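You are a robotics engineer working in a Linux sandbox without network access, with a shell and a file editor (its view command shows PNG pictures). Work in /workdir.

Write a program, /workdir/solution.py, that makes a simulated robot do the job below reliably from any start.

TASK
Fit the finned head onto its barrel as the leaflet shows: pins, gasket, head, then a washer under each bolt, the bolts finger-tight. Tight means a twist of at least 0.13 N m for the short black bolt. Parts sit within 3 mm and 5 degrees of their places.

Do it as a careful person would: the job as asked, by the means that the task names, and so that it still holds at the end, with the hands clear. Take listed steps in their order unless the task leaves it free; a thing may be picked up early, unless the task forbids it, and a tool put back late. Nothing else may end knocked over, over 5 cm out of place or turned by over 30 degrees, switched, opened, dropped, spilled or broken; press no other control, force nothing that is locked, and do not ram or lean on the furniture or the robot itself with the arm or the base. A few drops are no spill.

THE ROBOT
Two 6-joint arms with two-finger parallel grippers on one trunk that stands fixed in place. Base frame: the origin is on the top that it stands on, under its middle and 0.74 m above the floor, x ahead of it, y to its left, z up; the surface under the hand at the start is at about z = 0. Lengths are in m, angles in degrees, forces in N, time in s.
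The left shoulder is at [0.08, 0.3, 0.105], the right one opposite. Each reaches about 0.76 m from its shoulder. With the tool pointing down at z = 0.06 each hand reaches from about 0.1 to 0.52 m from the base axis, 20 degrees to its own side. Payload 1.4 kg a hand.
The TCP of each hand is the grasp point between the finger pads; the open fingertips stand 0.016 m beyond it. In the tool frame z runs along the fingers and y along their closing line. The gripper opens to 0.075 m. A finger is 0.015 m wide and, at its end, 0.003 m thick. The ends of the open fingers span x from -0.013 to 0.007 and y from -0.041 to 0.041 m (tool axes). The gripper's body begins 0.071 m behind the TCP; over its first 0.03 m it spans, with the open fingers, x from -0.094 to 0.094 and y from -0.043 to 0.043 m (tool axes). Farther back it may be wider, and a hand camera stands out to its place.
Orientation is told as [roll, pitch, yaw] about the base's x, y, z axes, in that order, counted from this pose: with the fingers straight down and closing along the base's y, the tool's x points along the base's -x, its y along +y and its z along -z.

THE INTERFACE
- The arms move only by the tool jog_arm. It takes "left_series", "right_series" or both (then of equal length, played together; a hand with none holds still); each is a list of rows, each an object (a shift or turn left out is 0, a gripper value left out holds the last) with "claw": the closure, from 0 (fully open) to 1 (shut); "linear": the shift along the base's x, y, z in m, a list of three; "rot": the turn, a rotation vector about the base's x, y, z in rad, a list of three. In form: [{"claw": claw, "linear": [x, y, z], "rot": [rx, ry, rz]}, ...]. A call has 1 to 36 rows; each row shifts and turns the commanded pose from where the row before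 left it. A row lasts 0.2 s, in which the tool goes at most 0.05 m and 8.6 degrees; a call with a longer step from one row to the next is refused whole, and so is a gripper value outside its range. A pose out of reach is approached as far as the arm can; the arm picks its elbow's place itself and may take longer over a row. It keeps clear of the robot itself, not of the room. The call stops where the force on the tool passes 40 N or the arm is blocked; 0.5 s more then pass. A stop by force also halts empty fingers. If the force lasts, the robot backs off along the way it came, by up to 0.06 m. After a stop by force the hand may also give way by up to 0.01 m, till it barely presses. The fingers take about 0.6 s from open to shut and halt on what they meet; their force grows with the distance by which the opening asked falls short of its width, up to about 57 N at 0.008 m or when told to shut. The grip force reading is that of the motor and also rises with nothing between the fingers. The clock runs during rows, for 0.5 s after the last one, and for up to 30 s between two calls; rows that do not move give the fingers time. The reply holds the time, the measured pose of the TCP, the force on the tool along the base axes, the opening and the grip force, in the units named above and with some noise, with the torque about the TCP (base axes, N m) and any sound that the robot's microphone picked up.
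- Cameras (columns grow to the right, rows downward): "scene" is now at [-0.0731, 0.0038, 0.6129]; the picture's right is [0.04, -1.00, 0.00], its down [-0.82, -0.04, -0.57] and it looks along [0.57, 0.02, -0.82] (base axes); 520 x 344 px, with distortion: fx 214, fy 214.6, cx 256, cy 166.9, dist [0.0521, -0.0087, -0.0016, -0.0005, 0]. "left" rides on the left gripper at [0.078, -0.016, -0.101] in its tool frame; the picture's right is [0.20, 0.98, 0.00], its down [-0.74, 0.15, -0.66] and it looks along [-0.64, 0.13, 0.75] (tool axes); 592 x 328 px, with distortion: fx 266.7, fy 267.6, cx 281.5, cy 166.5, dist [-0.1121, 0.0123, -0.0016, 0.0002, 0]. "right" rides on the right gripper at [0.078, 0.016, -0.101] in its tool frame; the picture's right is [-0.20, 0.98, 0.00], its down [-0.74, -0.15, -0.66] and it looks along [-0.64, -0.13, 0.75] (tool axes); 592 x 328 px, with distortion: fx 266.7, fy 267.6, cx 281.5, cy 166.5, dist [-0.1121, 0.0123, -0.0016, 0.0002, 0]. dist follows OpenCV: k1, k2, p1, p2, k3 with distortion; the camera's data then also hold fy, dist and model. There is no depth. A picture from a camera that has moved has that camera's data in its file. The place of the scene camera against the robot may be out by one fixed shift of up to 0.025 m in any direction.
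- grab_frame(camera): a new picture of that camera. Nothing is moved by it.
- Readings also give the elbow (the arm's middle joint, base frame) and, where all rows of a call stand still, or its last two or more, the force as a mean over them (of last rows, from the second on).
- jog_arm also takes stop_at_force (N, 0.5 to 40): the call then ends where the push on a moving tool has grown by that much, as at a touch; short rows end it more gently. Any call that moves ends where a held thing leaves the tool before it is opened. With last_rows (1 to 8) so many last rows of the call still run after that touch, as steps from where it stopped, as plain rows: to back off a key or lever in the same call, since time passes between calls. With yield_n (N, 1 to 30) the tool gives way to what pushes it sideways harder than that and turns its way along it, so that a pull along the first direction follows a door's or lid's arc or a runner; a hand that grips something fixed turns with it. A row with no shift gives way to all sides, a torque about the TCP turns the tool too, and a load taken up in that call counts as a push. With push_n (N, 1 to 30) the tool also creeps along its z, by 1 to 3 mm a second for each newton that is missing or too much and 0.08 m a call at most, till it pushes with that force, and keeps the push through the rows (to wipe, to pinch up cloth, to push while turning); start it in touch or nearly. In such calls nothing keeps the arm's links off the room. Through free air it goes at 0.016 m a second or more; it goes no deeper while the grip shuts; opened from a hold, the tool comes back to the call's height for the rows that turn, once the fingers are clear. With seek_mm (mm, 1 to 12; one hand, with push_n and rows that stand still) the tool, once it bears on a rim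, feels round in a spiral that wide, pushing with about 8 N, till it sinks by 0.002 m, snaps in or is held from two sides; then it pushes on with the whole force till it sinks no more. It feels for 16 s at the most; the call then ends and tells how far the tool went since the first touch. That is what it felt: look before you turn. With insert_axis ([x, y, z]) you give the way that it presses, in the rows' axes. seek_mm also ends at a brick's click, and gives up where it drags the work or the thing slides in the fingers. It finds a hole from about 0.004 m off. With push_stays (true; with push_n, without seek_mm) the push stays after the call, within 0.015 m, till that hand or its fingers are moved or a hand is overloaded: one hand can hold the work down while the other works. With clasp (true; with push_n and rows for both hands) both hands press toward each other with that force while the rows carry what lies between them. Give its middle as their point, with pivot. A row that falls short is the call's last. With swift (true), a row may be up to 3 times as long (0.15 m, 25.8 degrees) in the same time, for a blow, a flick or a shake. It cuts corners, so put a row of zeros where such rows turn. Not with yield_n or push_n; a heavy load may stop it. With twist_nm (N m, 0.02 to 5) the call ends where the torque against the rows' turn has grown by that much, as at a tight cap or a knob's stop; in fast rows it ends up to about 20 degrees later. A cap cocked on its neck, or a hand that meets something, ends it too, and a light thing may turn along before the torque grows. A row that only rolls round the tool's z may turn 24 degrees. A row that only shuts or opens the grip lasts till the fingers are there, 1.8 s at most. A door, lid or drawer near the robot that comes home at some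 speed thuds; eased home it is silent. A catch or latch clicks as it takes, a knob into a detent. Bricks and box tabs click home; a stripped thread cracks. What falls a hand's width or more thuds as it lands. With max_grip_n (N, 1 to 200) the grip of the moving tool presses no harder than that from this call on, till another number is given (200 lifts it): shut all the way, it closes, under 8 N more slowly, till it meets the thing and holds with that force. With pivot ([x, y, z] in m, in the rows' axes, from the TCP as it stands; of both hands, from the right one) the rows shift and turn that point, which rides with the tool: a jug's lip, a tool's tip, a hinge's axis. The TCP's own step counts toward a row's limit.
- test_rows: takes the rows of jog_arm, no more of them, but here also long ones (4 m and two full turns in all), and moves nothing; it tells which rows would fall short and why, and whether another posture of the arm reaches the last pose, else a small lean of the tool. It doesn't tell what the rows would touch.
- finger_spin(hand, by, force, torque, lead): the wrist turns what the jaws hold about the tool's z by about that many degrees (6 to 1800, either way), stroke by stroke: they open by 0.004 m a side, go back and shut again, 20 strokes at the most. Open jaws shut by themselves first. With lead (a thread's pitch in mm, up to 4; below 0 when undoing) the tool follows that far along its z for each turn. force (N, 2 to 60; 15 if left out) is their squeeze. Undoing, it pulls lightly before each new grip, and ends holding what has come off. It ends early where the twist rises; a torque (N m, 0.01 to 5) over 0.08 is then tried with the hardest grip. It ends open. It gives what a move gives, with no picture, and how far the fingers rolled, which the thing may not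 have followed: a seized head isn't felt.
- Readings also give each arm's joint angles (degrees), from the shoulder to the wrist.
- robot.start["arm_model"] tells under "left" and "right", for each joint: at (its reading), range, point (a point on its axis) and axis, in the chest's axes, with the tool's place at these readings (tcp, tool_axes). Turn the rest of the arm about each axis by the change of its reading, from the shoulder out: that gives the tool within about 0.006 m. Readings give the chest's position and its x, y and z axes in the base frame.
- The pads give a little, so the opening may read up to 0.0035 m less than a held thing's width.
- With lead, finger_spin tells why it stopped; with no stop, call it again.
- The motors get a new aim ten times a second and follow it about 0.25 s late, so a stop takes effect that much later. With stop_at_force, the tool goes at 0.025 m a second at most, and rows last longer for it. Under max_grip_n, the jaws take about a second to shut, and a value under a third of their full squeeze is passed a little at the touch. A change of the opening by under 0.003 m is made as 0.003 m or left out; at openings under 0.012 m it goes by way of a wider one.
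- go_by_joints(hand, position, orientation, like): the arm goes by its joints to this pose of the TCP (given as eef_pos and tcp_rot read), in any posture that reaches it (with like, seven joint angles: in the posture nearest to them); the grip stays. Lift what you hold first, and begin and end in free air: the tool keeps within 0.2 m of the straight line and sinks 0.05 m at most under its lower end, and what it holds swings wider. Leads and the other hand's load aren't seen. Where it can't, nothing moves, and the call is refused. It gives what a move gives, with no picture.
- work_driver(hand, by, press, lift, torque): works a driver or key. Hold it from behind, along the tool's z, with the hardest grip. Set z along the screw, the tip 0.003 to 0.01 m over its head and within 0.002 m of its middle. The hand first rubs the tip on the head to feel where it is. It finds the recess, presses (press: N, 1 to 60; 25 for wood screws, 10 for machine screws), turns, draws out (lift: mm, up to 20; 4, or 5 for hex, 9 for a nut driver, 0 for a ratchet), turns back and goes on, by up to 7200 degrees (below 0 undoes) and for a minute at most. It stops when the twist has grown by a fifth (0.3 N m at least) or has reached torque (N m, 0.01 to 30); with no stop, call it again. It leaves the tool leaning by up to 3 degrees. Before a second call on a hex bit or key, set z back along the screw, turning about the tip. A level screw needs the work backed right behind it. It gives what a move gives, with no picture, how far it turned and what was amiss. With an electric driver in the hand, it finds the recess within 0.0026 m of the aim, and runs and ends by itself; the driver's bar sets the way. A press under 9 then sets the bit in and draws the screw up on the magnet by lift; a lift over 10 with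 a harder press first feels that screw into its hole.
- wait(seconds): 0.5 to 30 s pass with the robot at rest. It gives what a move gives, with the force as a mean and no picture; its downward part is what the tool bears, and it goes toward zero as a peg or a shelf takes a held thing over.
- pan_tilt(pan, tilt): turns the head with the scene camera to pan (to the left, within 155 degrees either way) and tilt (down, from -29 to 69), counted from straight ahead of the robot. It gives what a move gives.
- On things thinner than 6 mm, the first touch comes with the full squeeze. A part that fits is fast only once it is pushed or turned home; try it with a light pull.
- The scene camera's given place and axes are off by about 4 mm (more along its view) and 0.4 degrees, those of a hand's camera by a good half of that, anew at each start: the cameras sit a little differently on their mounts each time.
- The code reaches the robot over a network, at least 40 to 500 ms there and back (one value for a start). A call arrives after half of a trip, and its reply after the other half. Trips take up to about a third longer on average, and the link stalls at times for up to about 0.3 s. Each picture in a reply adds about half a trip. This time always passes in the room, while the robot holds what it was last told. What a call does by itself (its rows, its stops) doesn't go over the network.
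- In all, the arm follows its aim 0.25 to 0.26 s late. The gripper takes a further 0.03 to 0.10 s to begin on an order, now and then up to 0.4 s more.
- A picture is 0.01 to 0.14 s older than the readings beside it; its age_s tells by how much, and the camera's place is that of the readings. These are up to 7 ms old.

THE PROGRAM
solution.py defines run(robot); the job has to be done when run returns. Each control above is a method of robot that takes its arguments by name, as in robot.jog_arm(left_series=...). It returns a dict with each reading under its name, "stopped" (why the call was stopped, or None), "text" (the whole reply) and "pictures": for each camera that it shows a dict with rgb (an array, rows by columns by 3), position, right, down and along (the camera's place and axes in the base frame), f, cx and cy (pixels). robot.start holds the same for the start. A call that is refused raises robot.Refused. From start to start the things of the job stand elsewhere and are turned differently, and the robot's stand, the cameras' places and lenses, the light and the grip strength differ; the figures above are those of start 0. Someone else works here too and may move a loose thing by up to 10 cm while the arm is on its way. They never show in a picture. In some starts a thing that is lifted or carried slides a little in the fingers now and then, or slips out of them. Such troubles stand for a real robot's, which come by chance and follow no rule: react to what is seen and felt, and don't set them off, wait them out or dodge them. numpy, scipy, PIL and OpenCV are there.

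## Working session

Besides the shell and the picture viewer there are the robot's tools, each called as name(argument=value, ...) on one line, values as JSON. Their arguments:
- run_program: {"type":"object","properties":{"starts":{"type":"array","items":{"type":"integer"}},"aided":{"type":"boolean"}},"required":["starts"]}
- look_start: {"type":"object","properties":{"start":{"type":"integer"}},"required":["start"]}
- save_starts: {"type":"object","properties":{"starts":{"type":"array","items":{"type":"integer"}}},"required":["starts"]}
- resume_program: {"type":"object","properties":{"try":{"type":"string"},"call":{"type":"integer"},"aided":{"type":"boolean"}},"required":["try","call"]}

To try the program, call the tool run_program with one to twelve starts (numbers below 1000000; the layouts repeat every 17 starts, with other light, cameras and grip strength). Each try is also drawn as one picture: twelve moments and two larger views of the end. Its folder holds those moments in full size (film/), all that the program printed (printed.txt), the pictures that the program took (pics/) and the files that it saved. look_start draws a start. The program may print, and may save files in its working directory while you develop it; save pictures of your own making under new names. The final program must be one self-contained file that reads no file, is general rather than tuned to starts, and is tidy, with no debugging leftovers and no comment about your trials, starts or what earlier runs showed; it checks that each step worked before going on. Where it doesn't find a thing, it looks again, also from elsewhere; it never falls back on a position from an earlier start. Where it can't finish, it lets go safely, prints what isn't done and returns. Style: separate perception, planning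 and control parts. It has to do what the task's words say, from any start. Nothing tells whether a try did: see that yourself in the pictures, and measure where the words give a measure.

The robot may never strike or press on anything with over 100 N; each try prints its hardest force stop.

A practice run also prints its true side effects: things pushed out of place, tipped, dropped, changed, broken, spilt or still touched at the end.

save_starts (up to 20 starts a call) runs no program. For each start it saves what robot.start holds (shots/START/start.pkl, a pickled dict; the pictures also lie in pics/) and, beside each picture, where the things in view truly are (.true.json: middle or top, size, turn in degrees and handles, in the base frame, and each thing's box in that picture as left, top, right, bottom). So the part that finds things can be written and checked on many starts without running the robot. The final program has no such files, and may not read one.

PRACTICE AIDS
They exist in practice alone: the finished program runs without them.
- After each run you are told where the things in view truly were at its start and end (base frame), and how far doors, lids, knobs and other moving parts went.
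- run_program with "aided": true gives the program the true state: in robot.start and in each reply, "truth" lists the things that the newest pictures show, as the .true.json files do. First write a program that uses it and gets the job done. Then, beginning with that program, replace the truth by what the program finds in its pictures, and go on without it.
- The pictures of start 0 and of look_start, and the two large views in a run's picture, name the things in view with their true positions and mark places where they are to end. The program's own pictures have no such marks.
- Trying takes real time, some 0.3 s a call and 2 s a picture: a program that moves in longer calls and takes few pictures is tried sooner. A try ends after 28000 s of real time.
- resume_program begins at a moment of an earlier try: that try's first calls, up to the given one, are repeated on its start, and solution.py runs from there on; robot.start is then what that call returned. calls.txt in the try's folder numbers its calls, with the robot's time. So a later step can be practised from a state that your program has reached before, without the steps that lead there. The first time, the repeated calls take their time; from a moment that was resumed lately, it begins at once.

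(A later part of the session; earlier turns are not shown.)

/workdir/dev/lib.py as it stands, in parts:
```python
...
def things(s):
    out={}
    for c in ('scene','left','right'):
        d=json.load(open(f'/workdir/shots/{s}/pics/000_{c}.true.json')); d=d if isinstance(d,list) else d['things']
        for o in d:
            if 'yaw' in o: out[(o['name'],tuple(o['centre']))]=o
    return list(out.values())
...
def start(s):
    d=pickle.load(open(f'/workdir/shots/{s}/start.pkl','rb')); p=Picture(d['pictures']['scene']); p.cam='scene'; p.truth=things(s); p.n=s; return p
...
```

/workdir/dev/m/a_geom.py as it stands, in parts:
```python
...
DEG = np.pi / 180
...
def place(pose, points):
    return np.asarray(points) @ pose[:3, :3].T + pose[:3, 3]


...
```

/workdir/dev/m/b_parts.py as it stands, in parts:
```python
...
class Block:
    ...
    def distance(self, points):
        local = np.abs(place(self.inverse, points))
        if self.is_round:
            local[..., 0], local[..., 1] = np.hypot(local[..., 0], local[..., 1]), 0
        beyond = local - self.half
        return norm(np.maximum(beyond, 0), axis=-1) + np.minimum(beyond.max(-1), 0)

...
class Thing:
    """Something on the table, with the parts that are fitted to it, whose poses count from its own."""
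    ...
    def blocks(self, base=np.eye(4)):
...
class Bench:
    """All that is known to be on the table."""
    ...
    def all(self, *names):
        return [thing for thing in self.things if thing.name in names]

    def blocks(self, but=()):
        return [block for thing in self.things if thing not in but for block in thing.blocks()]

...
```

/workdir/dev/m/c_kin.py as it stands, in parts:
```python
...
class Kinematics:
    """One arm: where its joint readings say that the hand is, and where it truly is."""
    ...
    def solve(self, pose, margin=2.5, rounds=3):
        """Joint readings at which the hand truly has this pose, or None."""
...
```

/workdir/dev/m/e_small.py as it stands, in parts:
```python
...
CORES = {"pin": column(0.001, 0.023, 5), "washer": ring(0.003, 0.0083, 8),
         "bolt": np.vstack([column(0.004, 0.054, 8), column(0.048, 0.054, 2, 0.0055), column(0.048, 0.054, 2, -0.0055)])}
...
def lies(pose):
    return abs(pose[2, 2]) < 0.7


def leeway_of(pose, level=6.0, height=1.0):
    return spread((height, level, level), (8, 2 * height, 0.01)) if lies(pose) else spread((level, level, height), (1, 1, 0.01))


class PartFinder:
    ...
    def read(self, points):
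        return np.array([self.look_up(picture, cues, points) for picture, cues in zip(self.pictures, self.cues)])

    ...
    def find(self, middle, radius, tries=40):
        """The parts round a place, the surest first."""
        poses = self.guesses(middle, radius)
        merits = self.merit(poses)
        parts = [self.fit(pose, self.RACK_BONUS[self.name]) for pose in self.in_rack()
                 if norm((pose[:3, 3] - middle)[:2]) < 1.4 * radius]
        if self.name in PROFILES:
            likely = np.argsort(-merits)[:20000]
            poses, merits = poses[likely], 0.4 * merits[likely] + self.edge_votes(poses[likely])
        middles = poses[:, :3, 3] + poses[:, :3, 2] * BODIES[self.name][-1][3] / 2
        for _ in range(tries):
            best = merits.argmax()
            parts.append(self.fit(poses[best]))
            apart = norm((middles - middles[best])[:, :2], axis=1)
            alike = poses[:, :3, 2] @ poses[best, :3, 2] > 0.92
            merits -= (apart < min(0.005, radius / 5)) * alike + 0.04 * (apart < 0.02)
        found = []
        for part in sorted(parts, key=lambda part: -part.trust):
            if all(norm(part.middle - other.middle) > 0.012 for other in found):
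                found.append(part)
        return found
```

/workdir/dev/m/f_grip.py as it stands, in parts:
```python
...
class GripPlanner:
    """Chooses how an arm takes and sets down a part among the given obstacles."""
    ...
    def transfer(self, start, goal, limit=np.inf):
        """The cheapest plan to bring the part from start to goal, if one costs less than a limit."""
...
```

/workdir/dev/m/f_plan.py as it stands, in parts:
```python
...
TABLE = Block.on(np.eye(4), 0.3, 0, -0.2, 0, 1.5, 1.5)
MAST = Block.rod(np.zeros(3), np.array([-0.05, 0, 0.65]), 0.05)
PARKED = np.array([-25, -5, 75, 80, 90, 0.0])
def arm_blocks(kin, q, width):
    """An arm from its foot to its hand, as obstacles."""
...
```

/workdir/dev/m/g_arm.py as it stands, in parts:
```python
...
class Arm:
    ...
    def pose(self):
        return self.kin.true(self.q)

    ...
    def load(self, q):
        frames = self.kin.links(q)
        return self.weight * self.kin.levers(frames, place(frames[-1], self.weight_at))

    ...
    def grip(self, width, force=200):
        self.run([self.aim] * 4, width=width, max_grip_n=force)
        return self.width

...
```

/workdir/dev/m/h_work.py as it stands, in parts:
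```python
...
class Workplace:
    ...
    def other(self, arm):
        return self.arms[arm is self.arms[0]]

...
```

```bash
cd /workdir/dev; python3 - <<'E'
s=open('m/e_small.py').read()
s=s.replace('''            if all(norm(part.middle - other.middle) > 0.012 for other in found):
''','''            if not any(overlap(part, other) for other in found):
''')
s=s.replace('''def leeway_of(''','''def overlap(part, other):
    core = place(part.pose, CORES[part.name])
    return min(block.distance(core).min() for block in other.blocks()) < 0.001


def leeway_of(''')
open('m/e_small.py','w').write(s)
E
cat > p1.py <<'E'
exec(open('lib.py').read())
class A:
    def __init__(s,side): s.side=side; s.kin=Kinematics(side)
arms=[A('left'),A('right')]
def desc(t,name):
    if t is None: return '-'
    h=t.start@t.grip.pose; g=t.goal@t.grip.pose
    f=lambda h: 'tilt %.0f q%s'%(np.arcsin(-h[2,0])/DEG,np.rint(t.arm.kin.solve(h)[3:]).astype(int))
    return '%s %.1f pick %s put %s'%(t.arm.side[0],t.cost,f(h),f(g))
for s in map(int,sys.argv[1:]):
    b=Bench(); b.things=[Thing(*t) for t in pickle.load(open('bench_%d.pkl'%s,'rb'))]; barrel=b['barrel']; print('layout',s%17)
    for name in ('pin','gasket','head','washer','bolt'):
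        for k,seat in enumerate(SEATS[name]):
            part=b.all(name)[0]; t0=time.time(); out=[]
            for a in arms:
                o=arms[a is arms[0]]
                pl=GripPlanner(a,name,[TABLE,MAST,*arm_blocks(o.kin,PARKED,.03),*b.blocks([part])])
                out.append(desc(pl.transfer(part.pose,barrel.pose@seat,25),name))
            print('  %s%s %.1fs'%(name,'L' if lies(part.pose) else '',time.time()-t0),' | '.join(out))
            b.things.remove(part); barrel.fitted.append(Thing(name,seat))
E
(python3 p1.py 20 21 > /tmp/p.txt &  python3 p1.py 32 30 > /tmp/b.txt; wait); cat /tmp/p.txt /tmp/b.txt
```

```text
layout 3
  pin 0.8s l 0.4 pick tilt 5 q[52 90 -2] put tilt 5 q[67 89  0] | -
  pin 0.6s l 0.2 pick tilt 15 q[40 92  3] put tilt 15 q[56 89 -2] | -
  gasket 0.1s l 0.4 pick tilt 0 q[ 53  90 -21] put tilt 0 q[ 69  89 -54] | -
  head 0.3s l 0.5 pick tilt 15 q[ 68  74 -84] put tilt 15 q[ 75 103  64] | r 0.8 pick tilt 25 q[ 69 113 111] put tilt 25 q[ 72  69 -51]
  washer 0.8s l 0.8 pick tilt 32 q[ 39 105  27] put tilt 32 q[ 67 119  66] | r 0.2 pick tilt 16 q[40 97 26] put tilt 16 q[67 89  0]
  washer 0.6s l 0.3 pick tilt 24 q[ 52 103  33] put tilt 24 q[53 92  6] | r 0.5 pick tilt 16 q[44 96 25] put tilt 16 q[68 89  0]
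  washer 0.8s l 0.8 pick tilt 32 q[ 44 103  24] put tilt 32 q[ 63 118  61] | r 1.0 pick tilt 24 q[ 53 112  68] put tilt 24 q[64 90  1]
  washer 0.7s - | r 0.5 pick tilt 24 q[ 43 111  59] put tilt 24 q[63 89  0]
  boltL 0.3s l 3.4 pick tilt -20 q[ 67 118 -48] put tilt 60 q[ 69  29 -84] | r 2.2 pick tilt 37 q[ 12  81 -11] put tilt -45 q[70 44 87]
  boltL 0.1s - | -
  boltL 0.2s - | r 1.5 pick tilt -21 q[72 67  8] put tilt 60 q[ 1 91  1]
  boltL 0.1s - | -
layout 4
  pinL 0.2s - | -
  pin 0.5s l 0.1 pick tilt 25 q[28 89 -2] put tilt 25 q[46 90  1] | -
  gasket 0.1s l 0.7 pick tilt 10 q[45 94 25] put tilt 10 q[ 64  83 -38] | -
  head 0.2s - | r 0.5 pick tilt 25 q[ 66 114 103] put tilt 25 q[ 66  72 -42]
  washer 0.7s - | r 0.1 pick tilt 16 q[37 91  5] put tilt 16 q[65 89 -1]
  washer 0.6s - | r 0.3 pick tilt 16 q[41 94 16] put tilt 16 q[71 90  2]
  washer 0.7s - | r 0.7 pick tilt 24 q[ 43  70 -53] put tilt 24 q[64 88 -2]
  washer 0.5s - | r 0.1 pick tilt 16 q[37 91  4] put tilt 16 q[71 91  5]
  boltL 0.2s - | r 1.1 pick tilt -38 q[32 53 95] put tilt 44 q[28 89  0]
  bolt 0.4s l 0.6 pick tilt 35 q[39 98 13] put tilt 35 q[43 93  6] | r 0.4 pick tilt 25 q[36 92  5] put tilt 25 q[59 90  2]
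  boltL 0.2s - | r 0.7 pick tilt -30 q[72 68 44] put tilt 52 q[16 87 -1]
  boltL 0.2s - | r 6.0 pick tilt -21 q[37 68 83] put tilt 60 q[ 2 96  4]
layout 15
  pin 0.3s l 0.2 pick tilt 25 q[31 91  3] put tilt 25 q[51 89  0] | r 0.1 pick tilt 25 q[37 92  7] put tilt 25 q[44 91  4]
  pin 0.3s l 0.1 pick tilt 25 q[ 29  85 -10] put tilt 25 q[45 92  6] | r 0.1 pick tilt 25 q[45 90  2] put tilt 25 q[46 92  5]
  gasket 0.1s l 0.8 pick tilt 10 q[44 91  8] put tilt 10 q[71 98 63] | -
  head 0.2s l 0.3 pick tilt 33 q[ 45 101  19] put tilt 33 q[ 47  75 -23] | r 0.6 pick tilt 15 q[ 56  79 -46] put tilt 15 q[68 89 -1]
  washer 0.5s - | r 0.1 pick tilt 16 q[37 90 -1] put tilt 16 q[66 90  2]
  washer 0.6s - | r 0.3 pick tilt 16 q[41 95 16] put tilt 16 q[70 90  1]
  washer 0.5s - | r 0.1 pick tilt 16 q[37 90 -1] put tilt 16 q[64 88 -3]
  washer 0.5s - | r 0.2 pick tilt 8 q[46 91  3] put tilt 8 q[72 89 -4]
  boltL 0.2s - | -
  boltL 0.2s - | -
  bolt 0.6s l 1.3 pick tilt 52 q[ 21 115  23] put tilt 52 q[17 88  0] | r 0.6 pick tilt 25 q[36 92  4] put tilt 25 q[55 88 -3]
  boltL 0.1s - | -
layout 13
  pin 0.3s l 0.2 pick tilt 15 q[40 91  0] put tilt 15 q[62 88 -3] | r 0.2 pick tilt 36 q[31 93  6] put tilt 35 q[32 92  3]
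  pin 0.5s l 0.1 pick tilt 25 q[29 92  4] put tilt 25 q[45 88 -3] | r 2.3 pick tilt 53 q[ 10 102  10] put tilt 52 q[ 6 92  3]
  gasket 0.1s l 0.9 pick tilt 10 q[ 56  80 -83] put tilt 10 q[65 96 45] | -
  head 0.2s - | r 0.4 pick tilt 15 q[ 62 105  91] put tilt 15 q[ 72  82 -26]
  washer 0.8s - | r 0.2 pick tilt 24 q[27 91  1] put tilt 24 q[59 88 -2]
  washer 0.4s - | r 0.1 pick tilt 16 q[37 90  0] put tilt 16 q[67 91  5]
  washer 0.3s - | r 0.1 pick tilt 16 q[37 90 -1] put tilt 16 q[63 89 -1]
  washer 0.5s - | r 0.1 pick tilt 16 q[37 90  0] put tilt 16 q[67 90  1]
  boltL 0.1s - | -
  boltL 0.1s - | -
  boltL 0.1s - | -
  boltL 0.3s - | r 1.3 pick tilt -31 q[73 64 56] put tilt 52 q[16 91  1]
```

```bash
cd /workdir/dev; cat > l15.py <<'E'
exec(open('lib.py').read())
import collections
N=collections.defaultdict(list)
for s in range(17):
    for o in things(s): N[o['name']].append((s,*o['centre'],o['yaw'],*o['size']))
for n,L in N.items():
    L=np.array(L); print(n,len(L),'x',L[:,1].min(),L[:,1].max(),'y',L[:,2].min(),L[:,2].max(),'z',L[:,3].min(),L[:,3].max(),'yaw',L[:,4].min(),L[:,4].max(),L[0,5:])
print([ (int(l[0]),l[4]) for l in N['finned cylinder head']])
print([ (int(l[0]),l[4]) for l in N['finned cylinder barrel']])
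E
python3 l15.py; grep -n "moved\|side effect" -r ../runs/025_start21/*.txt | head; ls ../runs/025_start21
```

```text
finned cylinder barrel 17 x 0.218 0.406 y -0.034 0.115 z 0.045 0.045 yaw -178.0 164.0 [0.17 0.14 0.09]
locating pin 27 x 0.177 0.451 y 0.158 0.483 z 0.012 0.02 yaw -162.0 176.0 [0.01 0.01 0.02]
copper head gasket 17 x 0.255 0.379 y 0.237 0.382 z 0.023 0.023 yaw -95.0 -76.0 [0.11 0.13 0.  ]
finned cylinder head 17 x 0.187 0.354 y -0.237 -0.082 z 0.036 0.036 yaw -162.0 166.0 [0.11 0.1  0.06]
thick washer 68 x 0.213 0.378 y -0.397 -0.197 z 0.018 0.018 yaw -93.0 -88.0 [0.02 0.02 0.  ]
short black bolt 68 x 0.249 0.54 y -0.458 -0.039 z 0.008 0.037 yaw -179.0 161.0 [0.02 0.02 0.06]
gasket board 17 x 0.258 0.378 y 0.202 0.348 z 0.011 0.011 yaw -95.0 -76.0 [0.21 0.21 0.02]
bolt board 17 x 0.268 0.373 y -0.291 -0.141 z 0.019 0.019 yaw -93.0 -88.0 [0.27 0.21 0.04]
leaflet 17 x 0.511 0.629 y -0.066 0.106 z 0.133 0.133 yaw -94.0 -87.0 [0.42 0.19 0.27]
[(0, 166.0), (1, -90.0), (2, 36.0), (3, -2.0), (4, 32.0), (5, -94.0), (6, 123.0), (7, 117.0), (8, -162.0), (9, -90.0), (10, -66.0), (11, -114.0), (12, -100.0), (13, -133.0), (14, 164.0), (15, -54.0), (16, -38.0)]
[(0, -163.0), (1, 143.0), (2, -68.0), (3, 164.0), (4, -178.0), (5, -106.0), (6, -90.0), (7, 18.0), (8, 97.0), (9, 112.0), (10, -90.0), (11, 158.0), (12, -83.0), (13, 3.0), (14, -91.0), (15, -74.0), (16, 88.0)]
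calls.txt
ck_survey.pkl
film
film.png
log.pkl
out.txt
pics
printed.txt
solution.py
```

```bash
cd /workdir/runs; ls; for r in 022* 023*; do echo $r; cut -c1-200 $r/out.txt | tail -22; done; tail -32 021*/out.txt | cut -c1-190
```

```text
002_start1
003_start0
004_start0
005_start0
005_start11
005_start7
006_start7
007_start10
008_start10
009_start2
009_start6
010_start6
011_start6
012_start12
012_start6
013_start6
014_start6
015_start6
016_start6
017_start6
018_start6
019_start6
020_start6
021_start6
022_start6
023_start17
023_start18
023_start19
023_start20
023_start21
023_start22
023_start24
023_start26
023_start27
023_start28
023_start32
023_start33
024_start20
025_start21
025_start24
025_start25
025_start27
025_start29
025_start30
025_start32
025_start33
022_start6
[457 939s] grip head 47.8 pinch [0.19 0.37 0.42] T [-0.01  0.08  0.06] F [ 0.3  0.  -0.1] w 0.0158 59.2 lag [-0.04 -0.13 -0.15  0.   -0.02 -0.01] [(0.111, 119.0)] [-90.0, -90.0] None []
   [stop] 458 jog_arm stopped in row 5 (right hand): the torque grew by the amount asked; the commanded pose is now the measured one
[458 941s] turned 0.2 head 47.6 pinch [0.16 0.41 0.41] T [-0.06  0.11  0.1 ] F [ 0.1 -1.3  0.8] w 0.0158 59.5 lag [ 0.   -0.16 -0.2  -0.07  0.09  0.  ] [(0.111, 119.0)] [-90.0, -90.0] stopped in row 5
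[459 942s] wait head 47.6 pinch [0.27 0.51 0.35] T [-0.02  0.07  0.07] F [-0.9 -0.3 -0.4] w 0.0158 59.1 lag [-0.   -0.2  -0.16 -0.11  0.1   0.1 ] [(0.111, 119.0)] [-90.0, -90.0] None []
[464 950s] at head 48.7 pinch [-0.28 -0.23 -0.76] T [0.   0.   0.04] F [-0.5  1.   1. ] w 0.0277 0.1 lag [-0.12 -0.28 -0.16 -0.11 -0.    0.1 ] [(0.111, 119.0)] [-90.0, -90.0] None []
[465 952s] grip head 48.7 pinch [-0.15 -0.43  0.19] T [-0.13  0.18 -0.1 ] F [1.2 1.3 2.8] w 0.0158 58.9 lag [-0.   -0.15 -0.15 -0.06 -0.11  0.08] [(0.111, 119.0)] [-90.0, -90.0] None []
   [stop] 466 jog_arm stopped in row 5 (right hand): the torque grew by the amount asked; the commanded pose is now the measured one
[466 953s] turned 0.35 head 48.0 pinch [-0.1  -0.67 -0.17] T [-0.07  0.06  0.1 ] F [ 0.7  0.5 -0.1] w 0.0158 59.0 lag [ 0.   -0.21 -0.2  -0.07  0.    0.05] [(0.111, 119.0)] [-90.0, -90.0] stopped in r
[467 955s] wait head 48.0 pinch [ 0.02 -0.56 -0.15] T [-0.01  0.04  0.06] F [-0.4 -0.2 -0.3] w 0.0158 59.1 lag [ 0.03 -0.24 -0.16 -0.11  0.07  0.17] [(0.111, 119.0)] [-90.0, -90.0] None []
[471 961s] at head 48.1 pinch [ 0.04 -0.02  0.64] T [-0.03 -0.09  0.  ] F [-1.3 -1.7 -1.5] w 0.0279 0.1 lag [-0.05  0.44 -0.99  0.67 -0.4  -0.26] [(0.111, 119.0)] [-90.0, -90.0] None []
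[472 962s] grip head 48.1 pinch [-0.12 -0.15  0.48] T [ 0.04 -0.06  0.01] F [-2.8 -1.4  0.2] w 0.0158 59.0 lag [-0.12  0.39 -0.93  0.55 -0.39 -0.18] [(0.111, 119.0)] [-90.0, -90.0] None []
[473 964s] aim 44 head 47.6 pinch [-0.09 -0.41  1.31] T [-0.04  0.04  0.65] F [2.8 0.6 1.9] w 0.0158 58.8 lag [ 0.17 -1.55  1.12 -1.66  1.14  4.01] [(0.111, 119.0)] [-90.0, -90.0] None []
[474 965s] aim 40 head 45.1 pinch [-0.07 -0.16  1.32] T [0.02 0.05 0.83] F [2.7 0.1 1.1] w 0.016 58.8 lag [ 0.11 -1.35  0.82 -1.48  1.35  5.31] [(0.111, 119.0)] [-90.0, -90.0] None []
[475 966s] aim 36 head 41.0 pinch [-0.17 -0.01  1.25] T [0.03 0.01 0.75] F [3.4 1.3 1.5] w 0.0167 59.1 lag [ 0.07 -1.24  0.63 -1.24  1.28  5.09] [(0.111, 119.0)] [-90.0, -90.0] None []
[476 967s] aim 32 head 36.5 pinch [-0.06  0.61  1.35] T [0.03 0.04 0.65] F [3.2 0.4 2.3] w 0.0173 59.2 lag [-0.05 -1.61  1.26 -1.61  1.05  4.62] [(0.111, 119.0)] [-90.0, -90.0] None []
[477 968s] aim 28 head 32.2 pinch [0.2  0.8  1.36] T [0.   0.   0.65] F [2.4 0.6 0.2] w 0.0176 58.6 lag [ 0.13 -1.42  0.91 -1.16  1.45  4.4 ] [(0.111, 119.0)] [-90.0, -90.0] None []
[478 970s] aim 24 head 27.5 pinch [0.64 1.53 1.39] T [ 0.02 -0.03  0.52] F [2.8 1.7 1.9] w 0.0178 59.1 lag [ 0.16 -1.74  1.4  -1.33  1.45  3.75] [(0.111, 119.0)] [-90.0, -90.0] None []
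[479 971s] aim 20 head 23.1 pinch [0.95 1.66 1.5 ] T [-0.01  0.03  0.46] F [2.5 2.8 0.8] w 0.018 58.9 lag [ 0.22 -1.53  1.05 -0.88  1.48  3.37] [(0.111, 119.0)] [-90.0, -90.0] None []
[480 972s] aim 16 head 18.4 pinch [0.72 1.64 1.59] T [-0.01  0.    0.35] F [2.6 1.1 0.9] w 0.0182 59.4 lag [ 0.19 -1.27  0.67 -0.49  1.28  2.66] [(0.111, 119.0)] [-90.0, -90.0] None []
[481 973s] aim 12 head 14.1 pinch [0.87 1.6  1.53] T [0.   0.01 0.28] F [2.4 1.5 1.2] w 0.018 59.1 lag [ 0.19 -1.17  0.79 -0.55  1.15  2.41] [(0.111, 119.0)] [-90.0, -90.0] None []
[482 974s] aim 8 head 9.4 pinch [1.1  2.03 1.37] T [-0.03  0.01  0.14] F [1.7 1.3 1.9] w 0.0178 58.9 lag [ 0.17 -0.94  0.82 -0.5   0.98  1.72] [(0.111, 119.0)] [-90.0, -90.0] None []
[482 974s] end; real 110 s
023_start17
True
True
True
[[1.47 1.44 0.29 0.03 0.02 0.07]
 [1.45 1.46 0.18 0.02 0.03 0.09]
 [1.58 1.39 0.39 0.   0.01 0.05]]
True
True
True
[[-3.07 -0.57  0.08  0.03  0.02  0.08]
 [-3.07 -0.59  0.09  0.03  0.01  0.07]
 [-2.96 -0.69  0.27 -0.   -0.01  0.03]]
Traceback (most recent call last):
  File "solution.py", line 1148, in dev_run
    try: body(job)
         ~~~~^^^^^
  File "solution.py", line 1187, in body
    o = tr(t)[0]; j.bench.things.append(Thing(n, upright(*o['centre'][:2], z, o['yaw']) @ shift(0, 0.011 * (n == 'gasket'), 0)))
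        ~~~~~^^^
IndexError: list index out of range
[12 13s c0] end; real 10 s
023_start18
True
True
True
[[-0.22 -0.35 -0.06 -0.02  0.03  0.13]
 [-0.25 -0.36 -0.05 -0.02  0.04  0.13]
 [-0.19 -0.48  0.54 -0.03  0.04  0.07]]
True
True
True
[[-0.32  1.43 -0.14  0.02  0.05  0.11]
 [-0.3   1.42 -0.04  0.02  0.05  0.11]
 [-0.39  1.25  1.    0.01  0.07  0.08]]
Traceback (most recent call last):
  File "solution.py", line 1148, in dev_run
    try: body(job)
         ~~~~^^^^^
  File "solution.py", line 1187, in body
    o = tr(t)[0]; j.bench.things.append(Thing(n, upright(*o['centre'][:2], z, o['yaw']) @ shift(0, 0.011 * (n == 'gasket'), 0)))
        ~~~~~^^^
IndexError: list index out of range
[12 15s c0] end; real 10 s
023_start19
True
True
True
[[-0.52 -1.35 -6.32  0.01  0.02  0.07]
 [-0.53 -1.32 -6.34  0.01  0.03  0.07]
 [-0.48 -1.57 -4.69 -0.    0.02  0.01]]
True
True
True
[[-0.21  0.33 -5.24 -0.    0.03  0.1 ]
 [-0.2   0.29 -5.16 -0.01  0.02  0.08]
 [-0.12  0.1  -3.92 -0.01  0.01  0.07]]
Traceback (most recent call last):
  File "solution.py", line 1148, in dev_run
    try: body(job)
         ~~~~^^^^^
  File "solution.py", line 1187, in body
    o = tr(t)[0]; j.bench.things.append(Thing(n, upright(*o['centre'][:2], z, o['yaw']) @ shift(0, 0.011 * (n == 'gasket'), 0)))
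        ~~~~~^^^
IndexError: list index out of range
[12 15s c1] end; real 12 s
023_start20
True
True
True
[[-0.07  1.21 -0.86  0.03 -0.02 -0.01]
 [-0.07  1.21 -0.84  0.03 -0.02 -0.01]
 [ 0.13  1.14 -0.74  0.01 -0.06 -0.02]]
True
True
True
[[ 0.96 -1.06 -1.94 -0.01 -0.01 -0.03]
 [ 0.96 -1.11 -1.91 -0.02 -0.01 -0.03]
 [ 0.99 -1.2  -1.49 -0.02 -0.01  0.  ]]
Traceback (most recent call last):
  File "solution.py", line 1148, in dev_run
    try: body(job)
         ~~~~^^^^^
  File "solution.py", line 1187, in body
    o = tr(t)[0]; j.bench.things.append(Thing(n, upright(*o['centre'][:2], z, o['yaw']) @ shift(0, 0.011 * (n == 'gasket'), 0)))
        ~~~~~^^^
IndexError: list index out of range
[12 17s c1] end; real 14 s
023_start21
True
True
True
[[1.08 0.54 0.19 0.03 0.03 0.06]
 [1.08 0.54 0.2  0.03 0.03 0.05]
 [0.98 0.44 0.42 0.   0.05 0.02]]
True
True
True
[[ 1.3  -0.02  0.15  0.03  0.   -0.02]
 [ 1.31 -0.11  0.25  0.01 -0.01 -0.05]
 [ 1.26 -0.27  1.36  0.01  0.   -0.  ]]
Traceback (most recent call last):
  File "solution.py", line 1148, in dev_run
    try: body(job)
         ~~~~^^^^^
  File "solution.py", line 1187, in body
    o = tr(t)[0]; j.bench.things.append(Thing(n, upright(*o['centre'][:2], z, o['yaw']) @ shift(0, 0.011 * (n == 'gasket'), 0)))
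        ~~~~~^^^
IndexError: list index out of range
[12 13s c0] end; real 11 s
023_start22
True
True
True
[[ 3.37 -2.12  1.11  0.    0.02  0.02]
 [ 3.35 -2.11  1.08  0.    0.01  0.02]
 [ 3.43 -2.14  1.2  -0.01 -0.    0.  ]]
True
True
True
[[ 0.17  1.09  0.76  0.    0.03  0.05]
 [ 0.16  1.07  0.83 -0.01  0.02  0.03]
 [ 0.12  0.98  1.2  -0.03  0.04  0.03]]
Traceback (most recent call last):
  File "solution.py", line 1148, in dev_run
    try: body(job)
         ~~~~^^^^^
  File "solution.py", line 1187, in body
    o = tr(t)[0]; j.bench.things.append(Thing(n, upright(*o['centre'][:2], z, o['yaw']) @ shift(0, 0.011 * (n == 'gasket'), 0)))
        ~~~~~^^^
IndexError: list index out of range
[12 15s c1] end; real 12 s
023_start24
True
True
True
[[-1.4   0.19 -0.54 -0.03  0.03  0.05]
 [-1.37  0.13 -0.41 -0.03  0.03  0.06]
 [-1.37  0.08 -0.18 -0.04  0.03  0.01]]
True
True
True
[[-0.88 -1.61  1.3   0.05  0.06  0.15]
 [-0.88 -1.61  1.32  0.05  0.07  0.15]
 [-1.01 -1.65  1.18  0.02  0.1   0.1 ]]
Traceback (most recent call last):
  File "solution.py", line 1148, in dev_run
    try: body(job)
         ~~~~^^^^^
  File "solution.py", line 1187, in body
    o = tr(t)[0]; j.bench.things.append(Thing(n, upright(*o['centre'][:2], z, o['yaw']) @ shift(0, 0.011 * (n == 'gasket'), 0)))
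        ~~~~~^^^
IndexError: list index out of range
[12 15s c0] end; real 12 s
023_start26
True
True
True
[[ 2.25  1.58 -3.33 -0.02  0.06  0.16]
 [ 2.24  1.52 -3.25 -0.03  0.06  0.16]
 [ 2.15  1.31 -2.77 -0.04  0.09  0.12]]
True
True
True
[[ 1.    0.91 -0.59 -0.02 -0.   -0.  ]
 [ 1.02  0.88 -0.55 -0.02 -0.01 -0.01]
 [ 1.06  0.66  0.76 -0.03 -0.01  0.01]]
Traceback (most recent call last):
  File "solution.py", line 1148, in dev_run
    try: body(job)
         ~~~~^^^^^
  File "solution.py", line 1187, in body
    o = tr(t)[0]; j.bench.things.append(Thing(n, upright(*o['centre'][:2], z, o['yaw']) @ shift(0, 0.011 * (n == 'gasket'), 0)))
        ~~~~~^^^
IndexError: list index out of range
[12 13s c0] end; real 11 s
023_start27
True
True
True
[[2.87 0.35 2.11 0.04 0.01 0.01]
 [2.86 0.35 2.11 0.04 0.01 0.02]
 [2.91 0.22 2.5  0.01 0.   0.01]]
True
True
True
[[ 0.03 -1.67  2.33 -0.   -0.03 -0.15]
 [ 0.06 -1.75  2.41 -0.01 -0.04 -0.16]
 [-0.03 -1.73  2.58 -0.02 -0.02 -0.09]]
Traceback (most recent call last):
  File "solution.py", line 1148, in dev_run
    try: body(job)
         ~~~~^^^^^
  File "solution.py", line 1187, in body
    o = tr(t)[0]; j.bench.things.append(Thing(n, upright(*o['centre'][:2], z, o['yaw']) @ shift(0, 0.011 * (n == 'gasket'), 0)))
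        ~~~~~^^^
IndexError: list index out of range
[12 15s c0] end; real 11 s
023_start28
True
True
True
[[-0.49 -0.81 -0.71  0.05  0.    0.04]
 [-0.51 -0.78 -0.72  0.05  0.01  0.04]
 [-0.41 -1.02  0.39  0.02 -0.01  0.  ]]
True
True
True
[[ 0.17  0.77  2.13 -0.01  0.02  0.04]
 [ 0.18  0.77  2.15 -0.01  0.02  0.04]
 [ 0.15  0.69  2.37 -0.02  0.03  0.03]]
Traceback (most recent call last):
  File "solution.py", line 1148, in dev_run
    try: body(job)
         ~~~~^^^^^
  File "solution.py", line 1187, in body
    o = tr(t)[0]; j.bench.things.append(Thing(n, upright(*o['centre'][:2], z, o['yaw']) @ shift(0, 0.011 * (n == 'gasket'), 0)))
        ~~~~~^^^
IndexError: list index out of range
[12 18s c0] end; real 12 s
023_start32
True
True
True
[[ 0.59  1.26 -0.08 -0.04  0.01  0.01]
 [ 0.59  1.25 -0.05 -0.04  0.01  0.01]
 [ 0.54  1.21  0.05 -0.06  0.02 -0.01]]
True
True
True
[[ 1.59 -0.43  0.95  0.03  0.01 -0.03]
 [ 1.65 -0.47  0.86  0.01 -0.   -0.06]
 [ 1.52 -0.62  1.45 -0.    0.01 -0.02]]
Traceback (most recent call last):
  File "solution.py", line 1148, in dev_run
    try: body(job)
         ~~~~^^^^^
  File "solution.py", line 1187, in body
    o = tr(t)[0]; j.bench.things.append(Thing(n, upright(*o['centre'][:2], z, o['yaw']) @ shift(0, 0.011 * (n == 'gasket'), 0)))
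        ~~~~~^^^
IndexError: list index out of range
[12 13s c0] end; real 10 s
023_start33
True
True
True
[[ 0.88  1.19 -2.06 -0.02  0.03  0.1 ]
 [ 0.85  1.19 -2.04 -0.01  0.04  0.1 ]
 [ 0.85  1.   -1.31 -0.03  0.05  0.07]]
True
True
True
[[ 0.88  0.5   0.85  0.01  0.01  0.01]
 [ 0.9   0.5   0.8   0.    0.01  0.01]
 [ 0.86  0.23  2.66 -0.    0.02  0.02]]
Traceback (most recent call last):
  File "solution.py", line 1148, in dev_run
    try: body(job)
         ~~~~^^^^^
  File "solution.py", line 1187, in body
    o = tr(t)[0]; j.bench.things.append(Thing(n, upright(*o['centre'][:2], z, o['yaw']) @ shift(0, 0.011 * (n == 'gasket'), 0)))
        ~~~~~^^^
IndexError: list index out of range
[12 14s c1] end; real 11 s
[380 747s] grip head 59.4 pinch [ 0.2   0.15 -0.22] Tz 0.0 F [-0.1  0.3 -0.6] w 0.0166 14.4 lag6 -0.11 [(0.114, -49.0)] None
[381 753s] turned head -59.2 pinch [-0.51  0.6  -0.53] Tz 0.04 F [-1.4 -1.3 -0.1] w 0.0164 12.2 lag6 0.71 [(0.113, -168.0)] None
[389 769s] at head 58.8 pinch [0.39 0.78 0.16] Tz 0.04 F [0.7 1.5 0.1] w 0.0284 0.1 lag6 -0.12 [(0.113, -168.0)] None
[390 771s] grip head 58.8 pinch [0.24 0.76 0.19] Tz 0.04 F [ 0.4  0.2 -0.2] w 0.0164 13.6 lag6 -0.14 [(0.113, -169.0)] None
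[391 776s] turned head -59.0 pinch [ 0.09  0.39 -0.2 ] Tz 0.06 F [0.4 0.6 0.1] w 0.0164 12.9 lag6 0.87 [(0.113, 72.0)] None
[394 785s] at head 59.7 pinch [ 0.21  1.19 -0.29] Tz -0.03 F [-1.7  0.2 -0.8] w 0.0283 0.1 lag6 -0.08 [(0.113, 71.0)] None
[395 787s] grip head 59.6 pinch [ 0.06  0.88 -0.09] Tz -0.01 F [-1.  -0.5 -0.7] w 0.0166 14.4 lag6 -0.15 [(0.113, 71.0)] None
[396 792s] turned head -59.1 pinch [ 0.72 -0.15 -0.28] Tz 0.02 F [-1.6  0.1  0.1] w 0.0164 13.3 lag6 0.75 [(0.112, -48.0)] None
[402 805s] at head 59.7 pinch [ 0.49  0.63 -0.96] Tz 0.03 F [1.2 0.8 0.7] w 0.0283 0.1 lag6 -0.23 [(0.112, -49.0)] None
[403 807s] grip head 59.7 pinch [ 0.17  0.4  -0.07] Tz -0.01 F [-0.3 -1.   0.2] w 0.0164 14.4 lag6 -0.30 [(0.112, -49.0)] None
[404 813s] turned head -59.0 pinch [-0.7   0.13 -0.27] Tz 0.04 F [-1.5 -1.2 -0.5] w 0.0164 13.4 lag6 0.81 [(0.112, -168.0)] None
[410 826s] at head 59.3 pinch [-0.74 -0.86 -0.6 ] Tz -0.02 F [-1.8 -1.3 -1.5] w 0.0283 0.0 lag6 -0.02 [(0.112, -168.0)] None
[411 828s] grip head 59.4 pinch [-0.24 -0.67 -0.27] Tz 0.0 F [-1.1 -1.7  0.4] w 0.0166 15.0 lag6 -0.01 [(0.112, -170.0)] None
[412 834s] turned head -59.5 pinch [ 0.41  0.34 -0.43] Tz 0.07 F [ 0.3 -1.6 -1. ] w 0.0176 12.2 lag6 0.55 [(0.111, 119.0)] None
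[415 842s] at head 59.6 pinch [1.21 0.49 0.48] Tz 0.0 F [-2.6 -0.6 -1.6] w 0.0275 0.0 lag6 -0.24 [(0.111, 119.0)] None
[416 844s] grip head 59.5 pinch [0.09 0.25 0.5 ] Tz -0.01 F [ 0.3  0.4 -0.6] w 0.0175 10.9 lag6 -0.28 [(0.111, 119.0)] None
[417 849s] turned head -59.5 pinch [ 3.26 -0.65  0.63] Tz 0.01 F [1.5 0.1 0.2] w 0.0176 11.3 lag6 0.65 [(0.111, 119.0)] None
[423 862s] at head 59.1 pinch [ 0.11 -0.13  0.31] Tz 0.01 F [-1.9 -0.4 -1.3] w 0.0275 0.0 lag6 -0.07 [(0.111, 119.0)] None
[424 864s] grip head 59.1 pinch [ 0.03 -0.27  0.48] Tz -0.01 F [-2.2  0.4 -0.4] w 0.0175 11.0 lag6 -0.10 [(0.111, 119.0)] None
[425 869s] turned head -59.5 pinch [ 3.19 -0.48  0.86] Tz 0.04 F [-1.  -2.1 -0.9] w 0.0176 12.0 lag6 0.76 [(0.111, 119.0)] None
[428 877s] at head 59.7 pinch [0.27 0.96 0.34] Tz -0.03 F [0.  0.9 0.5] w 0.0275 0.0 lag6 -0.19 [(0.111, 119.0)] None
[429 880s] grip head 59.7 pinch [-0.14  0.65  0.64] Tz -0.02 F [-0.2 -1.4  0.6] w 0.0176 13.4 lag6 -0.26 [(0.111, 119.0)] None
[430 884s] turned head -59.5 pinch [ 1.77 -0.26  1.28] Tz 0.02 F [-1.2 -3.  -2. ] w 0.0176 11.6 lag6 0.57 [(0.111, 119.0)] None
[433 893s] at head 59.9 pinch [-0.19 -0.13 -0.36] Tz 0.0 F [-0.6 -0.8 -1.7] w 0.0275 0.0 lag6 -0.01 [(0.111, 119.0)] None
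[434 895s] grip head 60.0 pinch [ 0.05 -0.23  0.82] Tz 0.02 F [ 0.  -0.3  0.4] w 0.0176 14.8 lag6 -0.01 [(0.111, 119.0)] None
[435 901s] turned head -59.9 pinch [ 3.84 -0.69  2.2 ] Tz 0.01 F [-0.4 -1.6 -0.4] w 0.0176 11.4 lag6 0.39 [(0.111, 119.0)] None
[447 924s] at head 63.3 pinch [ 1.36  0.96 -0.65] Tz -0.04 F [ 0.1 -0.2  0.4] w 0.0275 0.1 lag6 0.10 [(0.111, 119.0)] None
[448 926s] grip head 63.2 pinch [-0.01  0.22 -0.68] Tz 0.01 F [-1.9 -0.5  0.4] w 0.0194 15.8 lag6 0.12 [(0.111, 119.0)] None
   [stop] 449 jog_arm stopped in row 5 (right hand): the torque grew by the amount asked; the commanded pose is now the measured one
[449 928s] turned head 45.3 pinch [-0.6  -1.94  0.95] Tz 0.01 F [-1.8 -2.2 -0.4] w 0.0171 10.8 lag6 0.11 [(0.111, 119.0)] stopped in row 5 (right hand): the torque grew by the amount asked; 
[450 930s] CHECKPOINT snug call 450
[450 930s] end; real 801 s
```

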